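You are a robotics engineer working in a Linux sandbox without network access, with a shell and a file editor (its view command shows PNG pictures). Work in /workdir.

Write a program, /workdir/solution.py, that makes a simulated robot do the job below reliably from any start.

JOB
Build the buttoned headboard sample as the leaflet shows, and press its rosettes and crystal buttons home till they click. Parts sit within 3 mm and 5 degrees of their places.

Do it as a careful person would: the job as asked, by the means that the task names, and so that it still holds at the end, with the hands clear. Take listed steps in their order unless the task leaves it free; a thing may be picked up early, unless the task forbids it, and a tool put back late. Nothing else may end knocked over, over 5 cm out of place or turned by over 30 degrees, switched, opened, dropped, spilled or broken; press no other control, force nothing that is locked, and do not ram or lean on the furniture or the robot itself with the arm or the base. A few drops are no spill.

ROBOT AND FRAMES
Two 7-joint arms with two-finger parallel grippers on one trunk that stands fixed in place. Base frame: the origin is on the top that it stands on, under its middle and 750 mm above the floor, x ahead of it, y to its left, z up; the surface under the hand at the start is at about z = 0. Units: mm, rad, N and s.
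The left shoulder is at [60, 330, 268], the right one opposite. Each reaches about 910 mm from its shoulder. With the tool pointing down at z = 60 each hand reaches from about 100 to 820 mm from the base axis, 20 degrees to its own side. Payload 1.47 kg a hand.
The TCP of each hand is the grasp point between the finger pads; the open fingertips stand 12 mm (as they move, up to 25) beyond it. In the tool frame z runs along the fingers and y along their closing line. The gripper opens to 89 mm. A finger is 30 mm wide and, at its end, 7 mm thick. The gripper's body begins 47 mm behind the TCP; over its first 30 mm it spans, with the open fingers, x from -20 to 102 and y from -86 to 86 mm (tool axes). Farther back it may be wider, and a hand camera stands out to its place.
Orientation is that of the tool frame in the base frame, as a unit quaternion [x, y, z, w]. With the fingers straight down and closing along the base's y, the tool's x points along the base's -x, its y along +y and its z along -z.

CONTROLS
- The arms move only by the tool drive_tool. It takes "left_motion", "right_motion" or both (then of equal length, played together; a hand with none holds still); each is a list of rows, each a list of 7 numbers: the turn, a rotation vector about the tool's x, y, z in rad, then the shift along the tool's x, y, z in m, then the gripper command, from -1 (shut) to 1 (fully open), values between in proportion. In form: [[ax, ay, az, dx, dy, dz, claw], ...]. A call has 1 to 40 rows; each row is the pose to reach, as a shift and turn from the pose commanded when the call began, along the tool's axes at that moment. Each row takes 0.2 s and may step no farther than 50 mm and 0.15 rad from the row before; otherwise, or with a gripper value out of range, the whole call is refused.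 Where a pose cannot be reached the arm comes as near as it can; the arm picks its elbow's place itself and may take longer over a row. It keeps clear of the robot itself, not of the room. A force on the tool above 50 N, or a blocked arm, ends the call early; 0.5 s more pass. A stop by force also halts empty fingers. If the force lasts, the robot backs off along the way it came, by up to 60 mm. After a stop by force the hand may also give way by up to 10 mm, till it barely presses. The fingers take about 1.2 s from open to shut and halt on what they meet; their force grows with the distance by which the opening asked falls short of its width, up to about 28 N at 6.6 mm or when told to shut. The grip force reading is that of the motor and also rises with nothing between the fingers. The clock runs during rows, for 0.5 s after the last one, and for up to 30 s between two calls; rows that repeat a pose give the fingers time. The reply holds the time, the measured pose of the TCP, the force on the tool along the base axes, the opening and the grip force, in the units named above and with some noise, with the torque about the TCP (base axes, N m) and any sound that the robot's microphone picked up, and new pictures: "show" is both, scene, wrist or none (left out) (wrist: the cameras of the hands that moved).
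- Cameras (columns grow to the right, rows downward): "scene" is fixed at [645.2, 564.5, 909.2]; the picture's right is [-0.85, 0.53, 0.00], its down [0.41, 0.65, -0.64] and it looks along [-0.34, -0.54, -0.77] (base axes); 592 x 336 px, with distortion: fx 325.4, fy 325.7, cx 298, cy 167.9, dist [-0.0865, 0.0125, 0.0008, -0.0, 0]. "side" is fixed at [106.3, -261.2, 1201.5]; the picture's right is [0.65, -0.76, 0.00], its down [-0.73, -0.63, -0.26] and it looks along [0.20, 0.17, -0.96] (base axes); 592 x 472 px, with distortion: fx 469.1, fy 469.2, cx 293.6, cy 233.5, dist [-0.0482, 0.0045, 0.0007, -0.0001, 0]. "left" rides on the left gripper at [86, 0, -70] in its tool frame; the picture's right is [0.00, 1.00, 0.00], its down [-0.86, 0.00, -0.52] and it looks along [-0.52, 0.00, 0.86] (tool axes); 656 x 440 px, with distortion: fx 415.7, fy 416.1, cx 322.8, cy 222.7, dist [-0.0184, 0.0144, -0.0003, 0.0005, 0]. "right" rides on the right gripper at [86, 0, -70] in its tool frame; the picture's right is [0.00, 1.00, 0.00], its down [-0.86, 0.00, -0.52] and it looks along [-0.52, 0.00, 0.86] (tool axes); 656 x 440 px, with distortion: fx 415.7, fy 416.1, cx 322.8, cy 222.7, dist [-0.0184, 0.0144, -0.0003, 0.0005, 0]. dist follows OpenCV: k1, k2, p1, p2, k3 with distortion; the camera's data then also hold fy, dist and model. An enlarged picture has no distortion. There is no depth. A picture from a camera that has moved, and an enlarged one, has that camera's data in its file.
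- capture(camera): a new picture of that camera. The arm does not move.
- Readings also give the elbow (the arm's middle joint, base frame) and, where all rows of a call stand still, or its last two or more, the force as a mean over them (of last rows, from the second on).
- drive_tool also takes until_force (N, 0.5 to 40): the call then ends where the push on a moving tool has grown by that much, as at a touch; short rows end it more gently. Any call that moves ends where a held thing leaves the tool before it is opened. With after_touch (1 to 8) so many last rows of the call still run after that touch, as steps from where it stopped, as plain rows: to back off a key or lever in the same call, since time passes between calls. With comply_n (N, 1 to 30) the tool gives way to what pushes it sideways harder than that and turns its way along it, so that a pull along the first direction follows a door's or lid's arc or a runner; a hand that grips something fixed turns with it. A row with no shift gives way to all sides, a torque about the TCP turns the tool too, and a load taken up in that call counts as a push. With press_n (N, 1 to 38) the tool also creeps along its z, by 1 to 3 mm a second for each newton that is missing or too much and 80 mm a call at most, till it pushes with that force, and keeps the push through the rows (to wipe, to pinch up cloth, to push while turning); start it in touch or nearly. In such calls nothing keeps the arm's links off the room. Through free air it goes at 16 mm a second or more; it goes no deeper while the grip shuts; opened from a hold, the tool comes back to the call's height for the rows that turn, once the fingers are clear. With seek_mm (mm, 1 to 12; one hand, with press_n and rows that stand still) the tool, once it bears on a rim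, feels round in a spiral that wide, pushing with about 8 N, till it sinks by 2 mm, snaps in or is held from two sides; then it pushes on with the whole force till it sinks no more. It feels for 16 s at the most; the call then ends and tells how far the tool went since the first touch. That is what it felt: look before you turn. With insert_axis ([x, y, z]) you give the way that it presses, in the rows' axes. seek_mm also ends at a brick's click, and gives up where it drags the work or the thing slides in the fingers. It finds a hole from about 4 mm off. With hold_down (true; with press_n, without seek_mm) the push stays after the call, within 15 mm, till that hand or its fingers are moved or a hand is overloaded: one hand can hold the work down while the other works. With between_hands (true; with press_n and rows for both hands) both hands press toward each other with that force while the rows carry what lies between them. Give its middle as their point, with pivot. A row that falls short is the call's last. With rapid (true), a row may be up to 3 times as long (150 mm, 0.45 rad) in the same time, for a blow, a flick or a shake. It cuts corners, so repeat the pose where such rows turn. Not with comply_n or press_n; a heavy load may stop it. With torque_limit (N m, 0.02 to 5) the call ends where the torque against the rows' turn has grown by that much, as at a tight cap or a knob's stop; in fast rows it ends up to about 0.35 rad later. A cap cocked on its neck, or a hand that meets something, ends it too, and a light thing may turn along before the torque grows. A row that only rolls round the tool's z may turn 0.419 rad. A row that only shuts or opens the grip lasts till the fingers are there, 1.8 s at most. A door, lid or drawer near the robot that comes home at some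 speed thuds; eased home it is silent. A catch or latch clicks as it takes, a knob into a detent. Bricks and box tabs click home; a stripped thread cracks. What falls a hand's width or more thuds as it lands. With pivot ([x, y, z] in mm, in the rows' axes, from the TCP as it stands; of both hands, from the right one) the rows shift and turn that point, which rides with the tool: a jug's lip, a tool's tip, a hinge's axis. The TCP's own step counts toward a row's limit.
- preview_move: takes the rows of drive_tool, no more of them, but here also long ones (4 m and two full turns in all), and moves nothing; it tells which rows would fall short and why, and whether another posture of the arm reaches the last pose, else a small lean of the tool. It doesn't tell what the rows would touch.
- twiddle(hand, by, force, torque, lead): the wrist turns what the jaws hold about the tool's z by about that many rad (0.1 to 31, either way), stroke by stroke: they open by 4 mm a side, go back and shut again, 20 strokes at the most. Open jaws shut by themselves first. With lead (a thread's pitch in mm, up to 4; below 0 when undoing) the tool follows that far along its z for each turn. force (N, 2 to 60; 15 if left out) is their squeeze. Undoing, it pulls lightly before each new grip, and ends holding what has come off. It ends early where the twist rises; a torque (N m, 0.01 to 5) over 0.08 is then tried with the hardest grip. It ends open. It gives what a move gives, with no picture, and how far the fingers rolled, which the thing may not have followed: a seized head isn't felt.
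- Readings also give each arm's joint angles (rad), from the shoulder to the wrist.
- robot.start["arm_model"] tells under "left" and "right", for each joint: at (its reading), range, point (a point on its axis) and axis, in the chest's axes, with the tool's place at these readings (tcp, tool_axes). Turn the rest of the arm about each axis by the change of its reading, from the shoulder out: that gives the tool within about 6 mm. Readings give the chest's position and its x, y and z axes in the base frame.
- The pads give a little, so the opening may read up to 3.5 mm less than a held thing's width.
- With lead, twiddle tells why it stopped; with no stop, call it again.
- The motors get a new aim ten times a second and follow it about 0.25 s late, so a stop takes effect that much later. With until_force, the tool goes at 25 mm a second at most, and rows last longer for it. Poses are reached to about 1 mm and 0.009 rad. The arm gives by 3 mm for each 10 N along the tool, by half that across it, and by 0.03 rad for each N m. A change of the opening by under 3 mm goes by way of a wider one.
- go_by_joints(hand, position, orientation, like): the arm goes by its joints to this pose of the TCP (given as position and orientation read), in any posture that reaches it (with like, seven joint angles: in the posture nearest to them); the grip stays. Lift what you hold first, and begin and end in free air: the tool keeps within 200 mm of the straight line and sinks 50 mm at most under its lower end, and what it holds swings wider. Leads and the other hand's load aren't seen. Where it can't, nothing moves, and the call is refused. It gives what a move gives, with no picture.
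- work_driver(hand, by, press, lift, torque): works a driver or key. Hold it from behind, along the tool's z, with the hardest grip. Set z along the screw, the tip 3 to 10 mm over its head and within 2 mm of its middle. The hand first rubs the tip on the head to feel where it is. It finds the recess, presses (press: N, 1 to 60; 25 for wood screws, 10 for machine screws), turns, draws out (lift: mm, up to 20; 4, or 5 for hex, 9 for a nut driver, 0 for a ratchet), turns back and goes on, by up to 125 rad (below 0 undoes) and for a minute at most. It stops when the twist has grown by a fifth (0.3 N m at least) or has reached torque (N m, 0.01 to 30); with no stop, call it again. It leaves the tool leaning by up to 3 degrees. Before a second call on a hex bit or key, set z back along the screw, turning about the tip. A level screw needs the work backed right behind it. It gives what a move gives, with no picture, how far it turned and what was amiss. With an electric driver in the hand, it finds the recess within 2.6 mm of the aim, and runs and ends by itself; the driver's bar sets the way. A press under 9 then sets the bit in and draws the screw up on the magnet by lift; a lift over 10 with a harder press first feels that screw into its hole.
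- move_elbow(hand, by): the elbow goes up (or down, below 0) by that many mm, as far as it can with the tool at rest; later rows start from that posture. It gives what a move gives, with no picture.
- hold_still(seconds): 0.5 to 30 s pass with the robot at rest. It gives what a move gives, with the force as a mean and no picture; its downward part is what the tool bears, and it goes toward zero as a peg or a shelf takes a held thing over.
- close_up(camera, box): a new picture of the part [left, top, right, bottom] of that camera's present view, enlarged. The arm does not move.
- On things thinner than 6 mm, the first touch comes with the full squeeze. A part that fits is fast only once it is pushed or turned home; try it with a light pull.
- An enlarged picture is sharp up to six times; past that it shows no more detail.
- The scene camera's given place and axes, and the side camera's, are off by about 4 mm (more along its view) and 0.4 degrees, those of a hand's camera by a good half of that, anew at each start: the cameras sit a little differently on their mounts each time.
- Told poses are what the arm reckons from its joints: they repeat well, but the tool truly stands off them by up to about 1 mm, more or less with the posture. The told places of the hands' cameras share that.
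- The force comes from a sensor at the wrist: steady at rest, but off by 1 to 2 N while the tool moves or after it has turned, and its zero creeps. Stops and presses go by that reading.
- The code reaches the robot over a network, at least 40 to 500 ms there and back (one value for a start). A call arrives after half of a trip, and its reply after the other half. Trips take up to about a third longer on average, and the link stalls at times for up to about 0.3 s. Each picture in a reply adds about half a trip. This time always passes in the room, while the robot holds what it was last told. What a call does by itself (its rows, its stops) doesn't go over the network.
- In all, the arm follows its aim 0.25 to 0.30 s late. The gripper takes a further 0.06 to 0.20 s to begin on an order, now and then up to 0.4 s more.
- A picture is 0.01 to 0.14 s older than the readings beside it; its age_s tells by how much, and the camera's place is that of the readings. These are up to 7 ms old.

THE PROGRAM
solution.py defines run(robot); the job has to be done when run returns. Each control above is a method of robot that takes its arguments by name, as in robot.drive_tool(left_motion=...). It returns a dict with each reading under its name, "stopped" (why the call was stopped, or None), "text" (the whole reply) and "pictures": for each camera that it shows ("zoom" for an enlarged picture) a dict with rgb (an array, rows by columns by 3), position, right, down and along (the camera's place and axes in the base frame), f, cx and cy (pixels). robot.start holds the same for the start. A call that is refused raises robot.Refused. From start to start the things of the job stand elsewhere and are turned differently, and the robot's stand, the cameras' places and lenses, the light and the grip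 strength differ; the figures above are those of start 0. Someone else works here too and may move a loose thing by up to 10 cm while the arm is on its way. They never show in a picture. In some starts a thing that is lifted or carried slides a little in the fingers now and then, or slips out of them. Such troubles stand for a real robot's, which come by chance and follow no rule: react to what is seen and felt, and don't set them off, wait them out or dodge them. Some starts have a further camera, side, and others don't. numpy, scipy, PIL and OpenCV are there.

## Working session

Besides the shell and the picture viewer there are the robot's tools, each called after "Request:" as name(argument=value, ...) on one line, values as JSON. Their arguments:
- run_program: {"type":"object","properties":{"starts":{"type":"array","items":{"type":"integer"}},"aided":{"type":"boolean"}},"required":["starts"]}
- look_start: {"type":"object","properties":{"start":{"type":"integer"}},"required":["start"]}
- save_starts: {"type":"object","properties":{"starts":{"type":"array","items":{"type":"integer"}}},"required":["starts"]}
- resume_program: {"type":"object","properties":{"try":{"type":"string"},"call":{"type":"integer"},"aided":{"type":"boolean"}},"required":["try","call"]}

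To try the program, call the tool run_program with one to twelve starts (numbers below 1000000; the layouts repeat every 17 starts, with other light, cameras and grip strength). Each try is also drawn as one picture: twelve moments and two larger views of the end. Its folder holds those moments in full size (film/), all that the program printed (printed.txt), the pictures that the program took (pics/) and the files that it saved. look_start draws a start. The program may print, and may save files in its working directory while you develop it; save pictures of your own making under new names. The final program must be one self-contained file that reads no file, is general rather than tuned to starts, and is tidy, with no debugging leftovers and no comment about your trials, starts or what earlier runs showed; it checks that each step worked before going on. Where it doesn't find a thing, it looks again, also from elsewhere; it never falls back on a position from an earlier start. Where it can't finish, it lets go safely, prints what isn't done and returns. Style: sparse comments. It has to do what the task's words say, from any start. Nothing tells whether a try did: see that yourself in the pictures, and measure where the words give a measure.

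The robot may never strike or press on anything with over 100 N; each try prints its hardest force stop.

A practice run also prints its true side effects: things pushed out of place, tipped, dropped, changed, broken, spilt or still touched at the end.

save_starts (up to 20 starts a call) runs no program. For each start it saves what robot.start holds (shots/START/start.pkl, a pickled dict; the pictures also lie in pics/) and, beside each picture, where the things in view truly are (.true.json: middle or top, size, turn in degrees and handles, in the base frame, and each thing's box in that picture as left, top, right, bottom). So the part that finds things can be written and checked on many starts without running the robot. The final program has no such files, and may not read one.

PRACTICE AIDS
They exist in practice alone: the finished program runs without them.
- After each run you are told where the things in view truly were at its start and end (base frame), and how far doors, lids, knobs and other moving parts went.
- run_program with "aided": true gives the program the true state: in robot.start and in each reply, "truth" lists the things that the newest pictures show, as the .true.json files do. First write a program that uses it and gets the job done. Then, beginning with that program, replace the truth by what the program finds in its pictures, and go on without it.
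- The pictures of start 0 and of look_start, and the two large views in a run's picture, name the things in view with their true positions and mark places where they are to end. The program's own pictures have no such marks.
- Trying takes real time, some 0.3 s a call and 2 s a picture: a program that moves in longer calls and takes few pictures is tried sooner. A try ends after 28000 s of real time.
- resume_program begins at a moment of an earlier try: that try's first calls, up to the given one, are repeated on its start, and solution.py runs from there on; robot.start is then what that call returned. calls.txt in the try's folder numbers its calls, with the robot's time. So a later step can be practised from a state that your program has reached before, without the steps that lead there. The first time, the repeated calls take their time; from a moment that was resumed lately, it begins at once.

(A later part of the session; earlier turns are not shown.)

```bash
cd /workdir; grep -n -v refused runs/020_start10/trace.txt | awk -F'[][]' '{print}' | sed -n '/\[652\]/,$p' | grep -v 'step ' | cut -c1-220 | head -150
```

```text
257:[652] preview left hand would fall short: row 2, 3, 4 (row 2: the arm would meet the robot's body; short by 8.0 mm and 0.0 rad; no clear posture reaches the last pose from here; it does with the tool turned by [-0.07
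258:button: the arm can't get down to the button
259:[652] SETBACK
260:[652] pick right button [ 224.6 -336.7   40.2] cost 2.5 tilt 0.30 lean 0.00 30.0 46.0 [-0.2 -0.7  0.   2.8  0.1  1.3  0.3]
261:[656]    follow [-0.1  0.9  0. ] turn 0.013 match 0.190 share 0.64 n 374
262:[656] locate button [ 224.5 -335.8   40.3] moved [-0.1  0.9  0. ] score 0.19 alike 1.00 True
263:[659]    follow [ 0.5 -0.4  0. ] turn 0.020 match 0.191 share 0.66 n 410
264:[659] locate button [ 225.  -336.2   40.3] moved [ 0.5 -0.4  0. ] score 0.19 alike 1.00 True
265:[661] at grasp [-0.5  0.4 -0. ]
266:[667]    follow [-0.   0.  -0.5] turn 0.016 match 0.192 share 0.63 n 338
267:[667] in hand button (array([0.1, 0. , 0.5]), array([-0.,  0.,  0.]))
268:[667] track [0.5 1.2 0.1] [ 1.  -5.5  5.7] share 0.64 n 1670
272:[677] insert button off [0.1 0.3] height 11.4 release 7.5 True
278:[689] insert button off [-0.2  0.1] height 11.2 release 7.5 True
282:[699] insert button off [-0.3  0.6] height 11.2 release 7.5 True
288:[711] insert button off [1.3 0. ] height 11.1 release 7.5 True
293:[722] insert button off [-1.   0.5] height 11.4 release 7.5 True
297:[732] insert button off [1.3 1. ] height 11.3 release 7.5 True
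301:[742] insert button off [-0.5 -1.1] height 7.1 release 7.5 False
302:[749] HEARD snap
303:[749] press height -0.3 True ['snap']
304:[751] pick right button [172.6 254.1  40.2] cost 3.3 tilt 0.00 lean 0.00 30.0 46.0 [ 1.4  0.5 -0.   1.6  0.   1.1  2.4]
306:[751] via [388.1 120.9 240. ]
308:button: no free way
309:[752] SETBACK
310:[752] pick left button [172.6 254.1  40.2] cost 4.0 tilt 0.00 lean 0.00 30.0 46.0 [-0.2 -0.6  0.5  2.7 -2.8 -1.   2.1]
311:[755]    follow [ 0.2 -0.1 -0.1] turn 0.020 match 0.225 share 0.56 n 359
312:[755] locate button [172.8 254.   40.1] moved [ 0.2 -0.1 -0.1] score 0.22 alike 0.99 True
313:[758]    follow [-0.4 -0.3  0.1] turn 0.008 match 0.261 share 0.67 n 408
314:[758] locate button [172.5 253.8  40.2] moved [-0.4 -0.3  0.1] score 0.26 alike 0.95 True
315:[760] at grasp [ 0.4 -0.5 -0.2]
317:[763] via [441.2 157.  240. ]
318:[767]    follow [-0.   0.2  0.3] turn 0.018 match 0.195 share 0.65 n 340
319:[767] in hand button (array([ 0.2,  0.1, -0.3]), array([-0., -0.,  0.]))
320:[767] track [-0.4 -0.7 -0.3] [ 5.4  0.2 -4.3] share 0.53 n 1573
322:[768] via [385.3   4.7 300. ]
324:[768] via [458.4 100.  300. ]
326:[768] via [290.  -68.4 300. ]
328:[768] via [385.3   4.7 300. ]
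330:[768] via [ 179.1 -114.3  300. ]
332:[768] via [385.3   4.7 300. ]
334:[768] via [328.7  61.3 300. ]
336:[768] via [458.4 100.  300. ]
338:[768] via [290.  -68.4 300. ]
340:[768] via [458.4 100.  300. ]
342:[768] via [290.  -68.4 300. ]
344:[768] via [389.1 140.  300. ]
346:[768] via [250.    0.9 300. ]
348:[768] via [ 179.1 -114.3  300. ]
350:[768] via [385.3   4.7 300. ]
352:[768] via [328.7  61.3 300. ]
354:[768] via [ 179.1 -114.3  300. ]
356:[768] via [385.3   4.7 300. ]
358:[768] via [427.1 231.6 300. ]
360:[768] via [158.4 -37.1 300. ]
362:[768] via [328.7  61.3 300. ]
364:[768] via [272.1 117.9 300. ]
366:[768] via [458.4 100.  300. ]
368:[768] via [290.  -68.4 300. ]
370:[768] via [389.1 140.  300. ]
372:[768] via [250.    0.9 300. ]
374:[768] via [458.4 100.  300. ]
376:[768] via [290.  -68.4 300. ]
377:[768] via [389.1 140.  300. ]
378:[768] via [250.    0.9 300. ]
379:[768] via [319.8 180.  300. ]
380:[768] via [210.   70.2 300. ]
381:[768] via [385.3   4.7 300. ]
382:[768] via [385.3   4.7 300. ]
383:[768] via [458.4 100.  300. ]
384:[768] via [290.  -68.4 300. ]
385:[768] via [458.4 100.  300. ]
386:[768] via [290.  -68.4 300. ]
387:[768] via [ 179.1 -114.3  300. ]
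388:[768] via [385.3   4.7 300. ]
389:[768] via [328.7  61.3 300. ]
390:[768] via [ 179.1 -114.3  300. ]
391:[768] via [385.3   4.7 300. ]
392:[768] via [328.7  61.3 300. ]
393:[768] via [458.4 100.  300. ]
394:[768] via [290.  -68.4 300. ]
395:[768] via [389.1 140.  300. ]
396:[768] via [250.    0.9 300. ]
397:[768] via [458.4 100.  300. ]
398:[768] via [290.  -68.4 300. ]
399:[768] via [389.1 140.  300. ]
400:[768] via [250.    0.9 300. ]
401:[768] via [ 179.1 -114.3  300. ]
402:[768] via [385.3   4.7 300. ]
403:[768] via [427.1 231.6 300. ]
404:[768] via [328.7  61.3 300. ]
405:[768] via [158.4 -37.1 300. ]
406:[768] via [272.1 117.9 300. ]
407:[768] via [385.3   4.7 300. ]
408:[768] via [ 179.1 -114.3  300. ]
409:[768] via [427.1 231.6 300. ]
410:[768] via [158.4 -37.1 300. ]
411:[768] via [328.7  61.3 300. ]
412:[768] via [272.1 117.9 300. ]
413:[768] via [458.4 100.  300. ]
414:[768] via [385.3   4.7 300. ]
415:[768] via [290.  -68.4 300. ]
416:[768] via [458.4 100.  300. ]
417:[768] via [ 179.1 -114.3  300. ]
418:[768] via [385.3   4.7 300. ]
419:[768] via [290.  -68.4 300. ]
420:[768] via [385.3   4.7 300. ]
421:[768] via [290.  -68.4 300. ]
422:[768] via [328.7  61.3 300. ]
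423:[768] via [250.    0.9 300. ]
424:[768] via [458.4 100.  300. ]
425:[768] via [ 179.1 -114.3  300. ]
426:[768] via [458.4 100.  300. ]
427:[768] via [ 179.1 -114.3  300. ]
428:[768] via [389.1 140.  300. ]
429:[768] via [158.4 -37.1 300. ]
430:[768] via [385.3   4.7 300. ]
431:[768] via [290.  -68.4 300. ]
432:[768] via [328.7  61.3 300. ]
433:[768] via [250.    0.9 300. ]
434:[768] via [385.3   4.7 300. ]
435:[768] via [290.  -68.4 300. ]
436:[768] via [427.1 231.6 300. ]
437:[768] via [328.7  61.3 300. ]
438:[768] via [250.    0.9 300. ]
439:[768] via [272.1 117.9 300. ]
440:[768] via [210.   70.2 300. ]
441:[768] via [458.4 100.  300. ]
442:[768] via [ 179.1 -114.3  300. ]
443:[768] via [389.1 140.  300. ]
444:[768] via [158.4 -37.1 300. ]
445:[768] via [458.4 100.  300. ]
446:[768] via [ 179.1 -114.3  300. ]
447:[768] via [389.1 140.  300. ]
448:[768] via [458.4 100.  300. ]
449:[768] via [385.3   4.7 300. ]
450:[768] via [290.  -68.4 300. ]
451:[768] via [458.4 100.  300. ]
452:[768] via [385.3   4.7 300. ]
453:[768] via [458.4 100.  300. ]
454:[768] via [ 179.1 -114.3  300. ]
455:[768] via [385.3   4.7 300. ]
456:[768] via [389.1 140.  300. ]
457:[768] via [328.7  61.3 300. ]
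458:[768] via [290.  -68.4 300. ]
459:[768] via [290.  -68.4 300. ]
460:[768] via [427.1 231.6 300. ]
461:[768] via [250.    0.9 300. ]
462:[768] via [458.4 100.  300. ]
463:[768] via [ 179.1 -114.3  300. ]
```

```bash
cd /workdir; sed -n '/^\[40[0-9]\] pick/,/^\[48/p' runs/020_start6/trace.txt | cut -c1-220 | head -80; echo; tail -30 runs/020_start12/trace.txt | cut -c1-200
```

```text
[636] in hand button (array([ 0.1,  0.1, -0.4]), array([-0., -0.,  0.]))
[636] track [ 0.5 -0.4  0.1] [-0.9  1.6 -1.3] share 0.61 n 1120
[644]       step 7.5 [434.7 -93.3] [-0.6 -0.4  0.3]
[645]       step 7.0 [435.  -93.6] [-0.4 -0.9  1.2]
[646]       step 6.3 [434.6 -93.9] [ 0.9 -2.2  1.5]
[647]       step 5.1 [434.9 -94.4] [-0.7 -0.1  0.3]
[648] insert button off [ 0.4 -1.2] height 3.3 release 3.8 False
[655] HEARD snap
[655] press height 0.0 True ['snap']
[657] pick left button [131.8 205.7  40.2] cost 2.8 tilt 0.00 lean 0.00 30.0 46.0 [ 1.9 -0.6 -0.5  2.7  2.8 -1.   1.4]
[661]    follow [-1.7  0.4 -0.1] turn 0.011 match 0.216 share 0.61 n 359
[661] locate button [130.1 206.1  40.2] moved [-1.7  0.4 -0.1] score 0.22 alike 0.94 True
[664]    follow [-0.2 -0.2 -0.2] turn 0.009 match 0.225 share 0.58 n 407
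[664] locate button [129.9 205.8  40. ] moved [-0.2 -0.2 -0.2] score 0.23 alike 0.88 True
[665] at grasp [-0.1 -0.1 -0.8]
[668] refused [134.  197.2 166.5] [ 1.9 -0.6 -0.5  2.7  2.8 -1.   1.4] [495.5  81.8 160. ] [ 0.2  0.8  0.5  1.2  2.8 -1.2 -2. ]
[668] via [299.5  80.4 240. ]
[672]    follow [ 0.1 -0.   0.5] turn 0.007 match 0.211 share 0.68 n 341
[672] in hand button (array([ 0.1,  0. , -0.5]), array([-0., -0., -0.]))
[672] track [-1.3 -0.1 -0.2] [3.5 2.  6.6] share 0.66 n 1358
[680]       step 9.4 [493.   81.7] [-0.1  0.2  2.4]
[681]       step 9.3 [493.2  81.6] [-0.4  0.4  4.1]
[682]       step 9.3 [493.3  81.5] [-0.1  0.3  4. ]
[683]       step 6.0 [494.2  82.3] [ 2.6 -0.3  1.2]
[684] insert button off [0.8 0.6] height 3.9 release 3.0 False
[692] HEARD snap
[692] press height -0.1 True ['snap']
Stopped: no hand gets at a button.
Not seated: 1 x button
cpu 93
```

View /workdir/runs/020_start12/film.png

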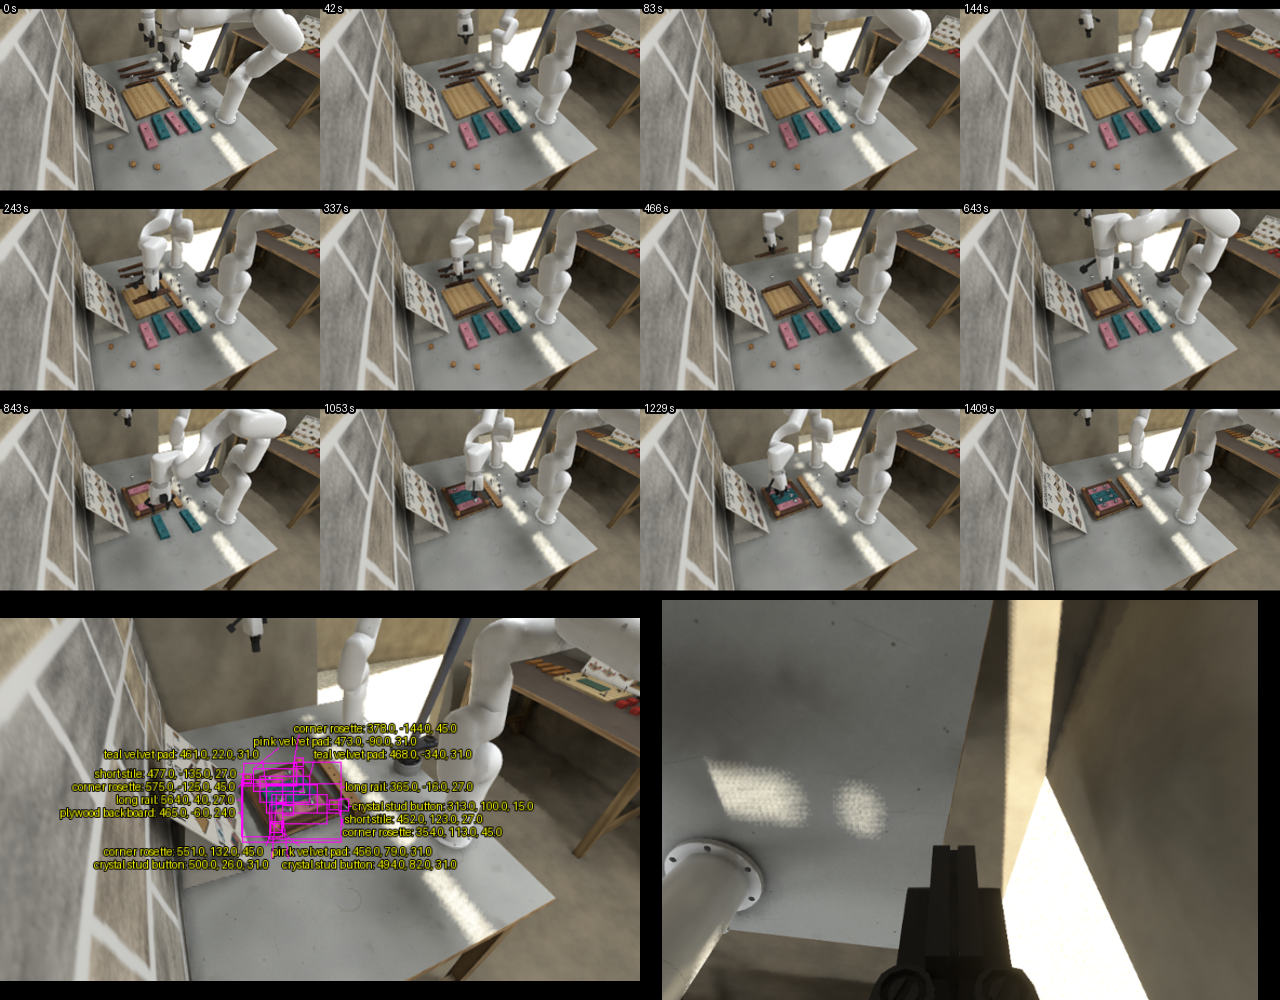

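```bash
cd /workdir/dev; cat lg.py | head -60; sed -n 1,40p ../runs/020_start12/trace.txt | cut -c1-220; cat src/b_parts.py
```

```text
"""lg.py RUN call [call...] [-k zoom] [-full]: overlays of the logged fits"""
from data import *
import sol
class Log:
    def __init__(s,run):
        s.raw,s.off,s.fits=pickle.load(open(f'/workdir/runs/{run}/log.pkl','rb')); s.cache={}
    def view(s,i):
        if i not in s.cache:
            h,p,o,t=s.raw[i]; p=dict(p); p['rgb']=cv2.imdecode(p['rgb'],1)[...,::-1].copy(); v=View(p,s.off[h],o); v.truth=t; v.id=i; v.hand=h
            if len(s.cache)>40: s.cache.clear()
            s.cache[i]=v
        return s.cache[i]
    def cases(s,who=None,kind=None,calls=None):
        for c,w,ids,parts,span,others,frame,out in s.fits:
            if (who and w not in who) or (kind and kind not in parts[0][0]) or (calls and c not in calls): continue
            P=[Part(k,T) for k,T in parts]; O=[next((p for p in P if p.kind==k and np.allclose(p.T,T)),None) or Part(k,T) for k,T in others]
            yield c,w,[s.view(i) for i in ids],P,span,O,frame,out
if __name__=='__main__':
    L=Log(sys.argv[1]); calls=[int(a) for a in sys.argv[2:] if a.isdigit()]; ims=[]; lab=[]; full='-full' in sys.argv
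    for c in calls:
        cs=list(L.cases(calls=[c]))
        if not cs: ims.append(L.view(c).rgb[...,::-1]); lab.append(c)
        for c,w,V,P,span,O,frame,(D,q,n) in cs:
            if w=='track' and '-track' not in sys.argv: continue
            M={p:Part(p.kind,D@p.T) for p in P}
            ims.append(overlay(V[-1],list(M.values()),[M.get(o,o) for o in O],k=2 if full else 4,crop=not full)); lab.append(f'{c} {w} {q:.2f}')
    n=len(ims); cols=min(n,2 if full or n==4 else 3); w=750 if full else 480
    sheet(ims,cols,w,int(w*.68) if full else w,lab)
[16] survey 6
[23] calibrated right [ 0.2 -0.3  4.9] [-0.6  4.4  2.9] 0.14664174288527632
[31] calibrated left [-1.5  1.2 -2.2] [-2.9  1.9  2.5] 0.08532121645700584
[76] survey 21
[76] board [464.3  -6.1   0. ] 0.0918695792374102 leaflet [627.3  11.6   0. ] holder [280.  -18.9  12.8]
[76]   found button [216.9  43.   40.2] 0.44 True
[76]   found button [221.1 -87.2  40.2] 0.41 True
[76] suspects button [(array([320. ,  85.9,  10.2]), 0.63), (array([236. , -85.1,  10.2]), 0.57), (array([ 767. , -160.1,   40.2]), 0.53), (array([ 767. , -190.1,   52.2]), 0.52)]
[85]    round [315.8  86.2  15. ] lean 90 match 0.181 share 0.60
[85]    round [317.5  87.7  18.9] lean 65 match 0.106 share 0.37
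[85]    round [314.4  90.5  22.4] lean 28 match 0.098 share 0.35
[85] study button [320.   88.9  10.2] 0.67 -> [315.8  86.2  15. ] lean 1.56 low 0.1 score 0.64 True 4
[86] pick right stile [ 313.2 -260.7    9. ] cost 1.2 tilt 0.00 lean 0.00 32.0 43.0 [ 0.3 -0.7 -0.   2.8 -0.   1.   0.3]
[89] locate stile [ 312.8 -260.8    9. ] moved [-0.4 -0.1  0. ] score 0.78 alike 0.97 True
[93] locate stile [ 312.4 -260.7    9. ] moved [-0.4  0.1  0. ] score 0.75 alike 0.99 True
[95] locate stile [ 312.4 -261.1    9. ] moved [ 0.  -0.4  0. ] score 0.76 alike 0.98 True
[96] at grasp [-0.1 -0.  -0.3]
[102]    fingers 0.80
[102] in hand stile (array([ 0. , -0. ,  0.5]), array([-0. ,  0.4,  5.9]))
[102] track [ 0.3  0.7 -0. ] [ 1.2 -0.2 -2.3] share 0.79 n 136
[110]       step 28.2 [453.2 124. ] [-0.8 -0.8  3.1]
[111]       step 28.0 [453.2 123.6] [0.4 0.8 3.1]
[112]       step 27.5 [453.1 123.9] [0.2 0.  4.2]
[113]       step 26.2 [453.1 124.2] [-1.2 -0.1  4.3]
[114]       step 25.9 [453. 124.] [0.8 0.9 4.1]
[115]       step 25.1 [453.1 124. ] [-0.4 -0.1  4.3]
[116]       step 23.7 [452.9 124.1] [-0.4 -0.6  4.7]
[117]       step 23.7 [453.  124.1] [-0.5 -0.6  4.6]
[118]       step 22.6 [452.7 123.9] [0.3 0.5 4. ]
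[119]       step 21.5 [452.7 124.3] [-0.4 -0.6  5. ]
[120]       step 21.0 [452.6 124.1] [0.5 0.7 4.5]
[121]       step 20.0 [452.5 124.3] [-0.7 -0.9  5.8]
[121] insert stile off [-0.5  0.7] height 19.0 release -1.0 True
[129]       step 22.0 [453.  124.4] [0.5 0.5 0.1]
[130]       step 21.9 [453.1 124.4] [-1.4 -2.3  2.9]
[131]       step 21.9 [453.1 124.4] [-0.4 -1.1  3.3]
[132]       step 21.8 [453.1 124.3] [0.5 0.4 3.8]
[133]       step 21.7 [453.1 124.4] [-1.9 -2.2  6.4]
[133] insert stile off [0.1 0.8] height 20.7 release -1.0 True
[141]       step 22.1 [452.7 122.4] [ 0.3 -0.2 -0.6]
# ---------------------------------------------------------------- the parts

@dataclass
class Shape:
    """A thing in its own axes (origin under its middle, x along it): convex solids, rims (x, y, z, radius) and creases."""
    solids: tuple = ()
    rims: tuple = ()
    creases: tuple = ()

    @cached_property
    def points(self):
        return np.vstack(self.solids)

    @cached_property
    def size(self):
        return np.ptp(self.points, axis=0)

    @cached_property
    def bounds(self):
        """For each solid its box's middle, half size and the radius of its upright edges."""
        halves = [np.ptp(solid, axis=0) / 2 for solid in self.solids]
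        return [(solid.min(0) + half, half, half[0] * (len(solid) >= 48)) for solid, half in zip(self.solids, halves)]

    @cached_property
    def cloud(self):
        cuts = [lattice(zip(middle - half, middle + half), 12) for middle, half, radius in self.bounds if not radius]
        return np.vstack(cuts or [self.points[::2]])


def round_crease(r, z, facing):
    """Points on a circular edge, its directions there, and which way (outward, upward) the surface faces."""
    points = ring(r, z, n=24 if r < 8 else 48)
    return np.stack([points, points * (1, 1, 0) @ rz(PI / 2).T / r, ring(*facing, n=len(points))])


def crystal_cut(girdle, star, table, apex):
    """The same for the edges between a crystal's facets."""
    a, b, c = ring(*girdle, n=12), ring(*star, n=24)[1::2], ring(*table, n=12)
    before = np.roll(b, 1, 0)
    edges = [(a, np.roll(a, 1, 0), 3), (a, b, 3), (a, before, 3), (b, before, 4), (c, b, 1), (c, before, 1),
             (c, np.roll(c, 1, 0), 2), (c, (0, 0, apex), 1)]
    marks = [(p + (q - p) * (k + 0.7) / (n + 0.4), q - p) for p, q, n in edges for k in range(n)]
    points, along = (np.vstack(column) for column in zip(*marks))
    return np.stack([points, unit(along), unit(points - (0, 0, 28))])


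BOARD_TOP, FRAME_TOP, DOWEL_TOP, PAD_TOP, PAD_DIMPLE, BUTTON_HEAD = 18.0, 36.0, 47.0, 43.0, 19.3, 40.25
DOWELS = list(product((-99.0, 99.0), (-129.0, 129.0)))
SOCKETS = list(product((38.0, -38.0), (-84.75, -28.25, 28.25, 84.75)))
PAD = Shape((np.vstack([slab(163, 56, 0), slab(161, 56, 15.2), slab(161, 53, 17.5), slab(156, 41, 22.5), slab(146, 32, 25)]),),
            ((-38, 0, PAD_DIMPLE, 4.65), (38, 0, PAD_DIMPLE, 4.65)))
BUTTON = (turned((7.5, 31), (15, 37), (15, 43.5), (10.3, 47.4), (4.9, 49.6)), turned((2.9, 0), (2.9, 31)))
SHAPES = {
    'board': Shape((slab(230, 290, 1, BOARD_TOP),), tuple((x, y, BOARD_TOP, 3.5) for x, y in SOCKETS)),
    'dowel': Shape((turned((4, BOARD_TOP), (4, DOWEL_TOP - 3), (2.5, DOWEL_TOP)),)),
    'stile': Shape((slab(230, 32, 0, 9), slab(166, 32, 9, 18)), ((-99, 0, 9, 5), (99, 0, 9, 5))),
    'rail': Shape((slab(290, 32, 9, 18), slab(226, 32, 0, 9)), ((-129, 0, 18, 5), (129, 0, 18, 5))),
    'rosette': Shape((turned((14, 0), (14, 12.5), (13.6, 14), (11, 14.8), (2, 18)),),
                     ((0, 0, 14, 13.6), (0, 0, 14.8, 11), (0, 0, 13.6, 9)),
                     (round_crease(14, 0, (0.7, -0.7)), round_crease(4.3, 0, (0, -1)))),
    'pink pad': PAD,
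    'teal pad': PAD,
    'button': Shape(BUTTON, ((0, 0, 43.5, 15), (0, 0, 43.5, 13.8))),
    'crystal': Shape(BUTTON, ((0, 0, 43.5, 15),),
                     (crystal_cut((14.3, 43.3), (10.5, 47.4), (5, 49.6), 50.2), round_crease(15, 37, (0.9, -0.43)),
                      round_crease(2.9, 0, (0, -1)))),
    'holder': Shape((slab(350, 40, 1, 26.5),), tuple((44 * i - 154, 0, 26.5, 4) for i in range(8))),
    'leaflet': Shape((box((0, 3), (-210, 210), (0, 310)),)),
    'arm base': Shape((turned((66, 0), (66, 330)), box((-125, -40), (-16, 16), (20, 60)))),
    'mast foot': Shape((turned((46, 0), (46, 102)), box((-130, 71), (-26, 26), (102, 122)))),
    'mast': Shape((turned((24, 0), (24, 700)),)),
    'wall': Shape((box((0, 300), (-2000, 2000), (-100, 1500)),)),
}
BARS, ROUND = ('stile', 'rail'), ('rosette', 'button')


@dataclass(eq=False)
class Part:
    kind: str
    T: np.ndarray
    score: float = 0.0
    studied: bool = False

    @property
    def shape(self):
        return SHAPES[self.kind]

    @property
    def middle(self):
        return apply(self.T, (0, 0, BUTTON_HEAD if self.shape.solids is BUTTON else self.shape.size[2] / 2))

    @property
    def lean(self):
        return np.arccos(np.clip(self.T[2, 2], -1, 1))

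    @property
    def lowest(self):
        return apply(self.T, self.shape.points)[:, 2].min()

    def moved(self, middle, turn=np.eye(3)):
        return Part(self.kind, pose(middle, turn) @ pose(-self.middle) @ self.T, self.score, self.studied)


# Where each part belongs in the board's axes, in the leaflet's order.
SEATS = ([Part('stile', flat(0, y, BOARD_TOP)) for y in (129, -129)]
         + [Part('rail', flat(x, 0, BOARD_TOP, PI / 2)) for x in (99, -99)]
         + [Part('rosette', flat(x, y, FRAME_TOP)) for x, y in DOWELS]
         + [Part('pink pad', flat(0, y, BOARD_TOP)) for y in (84.75, -84.75)]
         + [Part('teal pad', flat(0, y, BOARD_TOP)) for y in (28.25, -28.25)]
         + [Part('button', flat(x, y, 6)) for x, y in SOCKETS])
ROBOT = [Part('arm base', flat(60, 330)), Part('arm base', flat(60, -330)), Part('mast foot', flat(0, 0)),
         Part('mast', pose((0, 0, 120), ry(-0.33)))]
```

```bash
cd /workdir; grep -n -v -E 'refused|via' runs/020_start10/trace.txt | sed -n '/\[767\] track/,$p' | cut -c1-220 | head -60; echo; grep -n -B14 -A40 'press height 16.9' runs/020_start6/trace.txt | cut -c1-200
```

```text
320:[767] track [-0.4 -0.7 -0.3] [ 5.4  0.2 -4.3] share 0.53 n 1573
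732:[771]    follow [ 0.  0. -0.] turn 0.017 match 0.197 share 0.62 n 342
733:[771] in hand button (array([0., 0., 0.]), array([-0.,  0., -0.]))
734:[771] track [-0.3 -0.6 -0.2] [ 5.1  0.5 -4.5] share 0.54 n 1556
735:[778] insert button off [0.2 0.3] height 3.2 release 3.3 False
736:[786] HEARD snap
737:[786] press height -0.4 True ['snap']
739:The headboard is built.
740:cpu 105

139-[394] locate teal pad [282.6 283.6  12.5] moved [-0.  -0.6  0. ] score 0.84 alike 1.00 True
140-[397] locate teal pad [282.4 283.7  12.5] moved [-0.2  0.1  0. ] score 0.85 alike 1.00 True
141-[398] at grasp [-0.4 -0.1  0.2]
142-[404]    fingers 0.88
143-[404] in hand teal pad (array([ 1.1,  0.4, -0.6]), array([-4.2,  5.2,  2.4]))
144-[404] track [0.2 0.1 0.1] [ 4.1 -5.5  2.7] share 0.59 n 473
145-[412]       step 3.1 [467.4 -22.9] [-0.2  1.2  2.8]
146-[413]       step 2.1 [466.7 -21.6] [-0.8 -0.4  0.8]
147-[414]       step 1.9 [467.  -21.6] [0.4 0.1 2.5]
148-[415]       step 1.9 [467.  -21.6] [-0.7  0.9  5. ]
149-[416]       step 1.8 [467.  -21.6] [0.8 0.4 5.8]
150-[416] insert teal pad off [-0.1  1.1] height 17.8 release 16.0 False
151-[420] track [-0.3 -0.  -0.1] [ 6.1 -1.2  0.9] share 0.63 n 623
152-[420] inspect teal pad [3.2 3.7 2.2] [1.2 5.1 5.6] share 0.37 []
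153:[425] press height 16.9 True []
154-[427] press height 16.6 True []
155-teal pad: the teal pad isn't home
156-[428] SETBACK
157-[444] survey 6
158-[444] board again [ 0.5 -0.7  0. ] share 0.58
159-[444] suspects teal pad [(array([467.2, -20.7,  48.5]), 0.88)]
160-[453]    long [0.76, 0.79, 0.77] [1.0, 1.0, 1.0, 1.0]
161-[453] study teal pad [467.2 -20.7  48.5] 0.88 -> [466.7 -22.2  48.2] lean 0.01 low 34.7 score 0.79 True 4
162-[453] pick right teal pad [466.7 -22.2  48.2] cost 0.2 tilt 0.00 lean 0.00 56.0 72.0 [ 0.6  0.2 -0.   2.   0.   0.9 -2.4]
163-[456] locate teal pad [466.5 -22.5  48.2] moved [-0.2 -0.3  0. ] score 0.88 alike 1.00 True
164-[459] locate teal pad [466.2 -22.4  48.2] moved [-0.3  0.1  0. ] score 0.80 alike 1.00 True
165-[461] at grasp [ 0.2 -0.2 -0.1]
166-[467]    fingers 0.82
167-[467] in hand teal pad (array([0.3, 0.1, 0.5]), array([-0.3, -6.9,  2.4]))
168-[467] track [ 0.4 -0.9 -0.1] [ 4.2 -5.   1.2] share 0.59 n 579
169-[475]       step 3.3 [466.2 -23.7] [-0.3  0.6  2.3]
170-[476]       step 2.9 [466.4 -23.4] [0.6 2.3 2.8]
171-[477]       step 2.9 [466.3 -23.3] [-0.5  1.1  4.7]
172-[478]       step 2.4 [466.2 -22.9] [0.7 0.6 4.3]
173-[479]       step 1.7 [466.5 -23. ] [-1.6 -0.4  6.4]
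174-[479] insert teal pad off [-0.   1.1] height 16.5 release 14.8 False
175-[483] track [-0.4  0.2  0.2] [ 5.6 -0.5 -1.2] share 0.60 n 679
176-[483] inspect teal pad [0.9 0.3 0.1] [-1.7 -0.6  2.1] share 1.00 []
177-[484] pick right button [282.7 139.6  46.2] cost 0.0 tilt 0.00 lean 0.00 30.0 46.0 [ 1.   0.2  0.1  2.  -0.   1.  -0.4]
178-[487]    follow [-0.  -0.4 -0. ] turn 0.184 match 0.260 share 0.67 n 361
179-[487] locate button [282.6 139.2  46.2] moved [-0.  -0.4 -0. ] score 0.26 alike 1.00 True
180-[490]    follow [-0.3  0.7 -0.2] turn 0.075 match 0.257 share 0.68 n 381
181-[490] locate button [282.3 139.9  46. ] moved [-0.3  0.7 -0.2] score 0.26 alike 1.00 True
182-[493] at grasp [0.1 0.1 0.3]
183-[499]    follow [-0.1 -0.2 -0.8] turn 0.013 match 0.207 share 0.69 n 344
184-[499] in hand button (array([-0.2,  0. ,  0.8]), array([ 0., -0., -0.]))
185-[499] track [0.1 0.3 0.5] [ 5.  -2.6  1. ] share 0.60 n 746
186-[506] insert button off [0.2 0.5] height 1.7 release 2.5 False
187-[513] HEARD snap
188-[513] press height -0.2 True ['snap']
189-[515] pick right button [212.2 -29.3  40.2] cost 0.0 tilt 0.00 lean 0.00 30.0 46.0 [ 1.1 -0.4  0.   2.6  0.   0.9 -0.7]
190-[518]    follow [-0.2  0.2 -0.1] turn 0.026 match 0.231 share 0.67 n 360
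191-[518] locate button [212.  -29.1  40.2] moved [-0.2  0.2 -0.1] score 0.23 alike 0.99 True
192-[521]    follow [ 0.4 -0.1  0. ] turn 0.012 match 0.229 share 0.64 n 407
193-[521] locate button [212.4 -29.2  40.2] moved [ 0.4 -0.1  0. ] score 0.23 alike 0.99 True
```

```bash
cd /workdir/dev; cat t30.py; grep -h 'insert teal' ../runs/0{17,18,20}*/trace.txt | cut -c1-100; python lg.py 020_start12 79 81 83 85 -full
```

```text
from t22 import *
np.set_printoptions(precision=1,suppress=True)
for f in ('res28_0.pkl','res28_7.pkl'):
    r=pickle.load(open(f,'rb')); r.pop(('6',4),0); res.update(r)
st=pickle.load(open('/workdir/shots/0/start.pkl','rb'))
class R: start=st
def job_of(K):
    J=Job(R); J.board=[p for p in K if p.kind=='board'][0]; J.leaflet=[p for p in K if p.kind=='leaflet'][0]; J.holder=next((p for p in K if p.kind=='holder'),None)
    for p in K:
        if p.kind in BITES:
            l=Part(p.kind,inv(J.board.T)@p.T); seat=next((s for s in SEATS if s.kind==p.kind and np.linalg.norm(s.middle-l.middle)<3),None)
            if seat: J.seated[seat]=l
            else: J.loose.append(p)
    return J
def tell(J,plan,seat):
    h=plan.hand; T=plan.part.T@inv(plan.grip); kind=plan.part.kind
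    O=Obstacles(J.room) if seat else J.obstacles(plan.part); goals=seat_goals(J.board,seat) if seat else J.rests(kind,O)
    c,goal,q=put_choice(h.arm,plan.posture,O,plan.grip,plan.width,goals(plan.grip,plan.width)); G=Part(kind,goal); U=goal@inv(plan.grip)
    print('     %s %s cost %.1f w %d open %d slant %.0f camup %.2f beta %.0f -> lean %.0f slant %.0f camup %.2f drop %.1f'%('SEAT' if seat else 'rest',h.name,plan.cost,plan.width,plan.opening,np.degrees(slant(T)),T[2,0],np.degrees(slant(inv(plan.grip))),np.degrees(G.lean),np.degrees(slant(U)),U[2,0],release_height(kind,U,plan.width) if seat else G.lowest),G.middle[:2],flush=True)
    return G
if __name__=='__main__':
  for s in sys.argv[1:]:
    L,D=drops(f'018_start{s}')
    for i,(k,p,t,at,sv,near,known,area) in enumerate(D):
        if (s,i) not in {**res,**LONG}: continue
        J=job_of(known_at(s,D,i)); J.loose=[p for p in J.loose if p.kind!=k or p.lean>.2]; part=Part(k,{**res,**LONG}[s,i],studied=True); J.loose.append(part)
        print(s,i,k,part.middle,'lean %.0f'%np.degrees(part.lean))
        for step in range(3):
            t0=time.time(); keep=[p for p in J.loose if p.kind==k and p is not part]; J.spare=lambda k:[part]; J.barred=[]
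            try: plan,seat=J.choose(k)
            except Stuck: print('     STUCK %.0fs'%(time.time()-t0)); break
            G=tell(J,plan,seat); time.time()-t0>10 and print('     %.0fs'%(time.time()-t0))
            if seat: break
            lean={'button':1.24 if .3<G.lean<1.5 else G.lean,'rosette':0 if G.lean<.9 else 1.57 if G.lean<2 else G.lean}.get(k,0); a=G.T[:3,2]; J.loose.remove(part)
            part=G.moved(G.middle,least_turn(a,rz(np.arctan2(a[1],a[0]))@ry(lean)@(0,0,1))); part=part.moved(part.middle-(0,0,part.lowest)); part.studied=True; J.loose.append(part)
[404] insert teal pad off [ 0.5 -0.1] height 17.8 release 15.8 True
[407] insert teal pad off [-0.2 -0.1] height 15.7 release 15.8 False
[436] insert teal pad off [-0. -0.] height 14.2 release 15.1 False
[466] insert teal pad off [ 0.2 -0.3] height 15.5 release 15.3 False
[492] insert teal pad off [ 0.9 -0.1] height 15.4 release 16.0 False
[397] insert teal pad off [0.  0.2] height 15.1 release 15.6 False
[430] insert teal pad off [1.2 0.1] height 14.3 release 15.7 False
[399] insert teal pad off [-0.3 -0.5] height 15.3 release 15.4 False
[426] insert teal pad off [0.4 1.1] height 22.3 release 16.6 True
[438] insert teal pad off [0.6 1.2] height 21.5 release 16.6 True
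[449] insert teal pad off [-0.   0.8] height 21.8 release 16.6 True
[460] insert teal pad off [0.4 1.7] height 20.7 release 16.6 True
[469] insert teal pad off [1.5 0.7] height 21.6 release 16.6 True
[480] insert teal pad off [-1.5  1.3] height 20.6 release 16.6 True
[489] insert teal pad off [1.  1.2] height 20.4 release 16.6 True
[500] insert teal pad off [0.4 0.4] height 21.0 release 16.6 True
[511] insert teal pad off [-0.6  2.2] height 19.1 release 16.6 True
[525] insert teal pad off [1.8 1.9] height 18.9 release 16.6 True
[536] insert teal pad off [-1.7 -0.2] height 21.1 release 16.6 True
[548] insert teal pad off [1.3 1. ] height 19.4 release 16.6 True
[559] insert teal pad off [-0.1 -1. ] height 21.2 release 16.6 True
[384] insert teal pad off [-0.6 -0.3] height 16.8 release 15.1 False
[409] insert teal pad off [-0.   0.2] height 14.5 release 15.4 False
[418] insert teal pad off [ 0.1 -0.4] height 14.5 release 14.5 False
[447] insert teal pad off [0.4 0.2] height 17.4 release 14.8 True
[454] insert teal pad off [ 0.4 -1.3] height 14.1 release 14.8 False
[386] insert teal pad off [ 0.1 -0.5] height 15.5 release 15.7 False
[415] insert teal pad off [ 0.5 -0.4] height 15.9 release 15.8 False
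[494] insert teal pad off [ 0.3 -0.3] height 9.1 release 9.3 False
[525] insert teal pad off [-0.2 -0.7] height 11.5 release 11.8 False
[382] insert teal pad off [-0.1 -0.3] height 14.9 release 15.4 False
[411] insert teal pad off [ 0.1 -0.1] height 16.3 release 15.9 False
[440] insert teal pad off [-0.1  0. ] height 15.7 release 15.9 False
[467] insert teal pad off [-0.   0.3] height 16.2 release 15.9 False
[380] insert teal pad off [-0.4 -0. ] height 15.5 release 16.0 False
[409] insert teal pad off [0.7 0. ] height 16.8 release 16.1 False
[441] insert teal pad off [-0.3 -0.2] height 16.5 release 16.0 False
[471] insert teal pad off [0.9 0.2] height 15.3 release 13.8 False
[386] insert teal pad off [-0.7  0.1] height 9.9 release 10.2 False
[416] insert teal pad off [-0.1  1.1] height 17.8 release 16.0 False
[479] insert teal pad off [-0.   1.1] height 16.5 release 14.8 False
```

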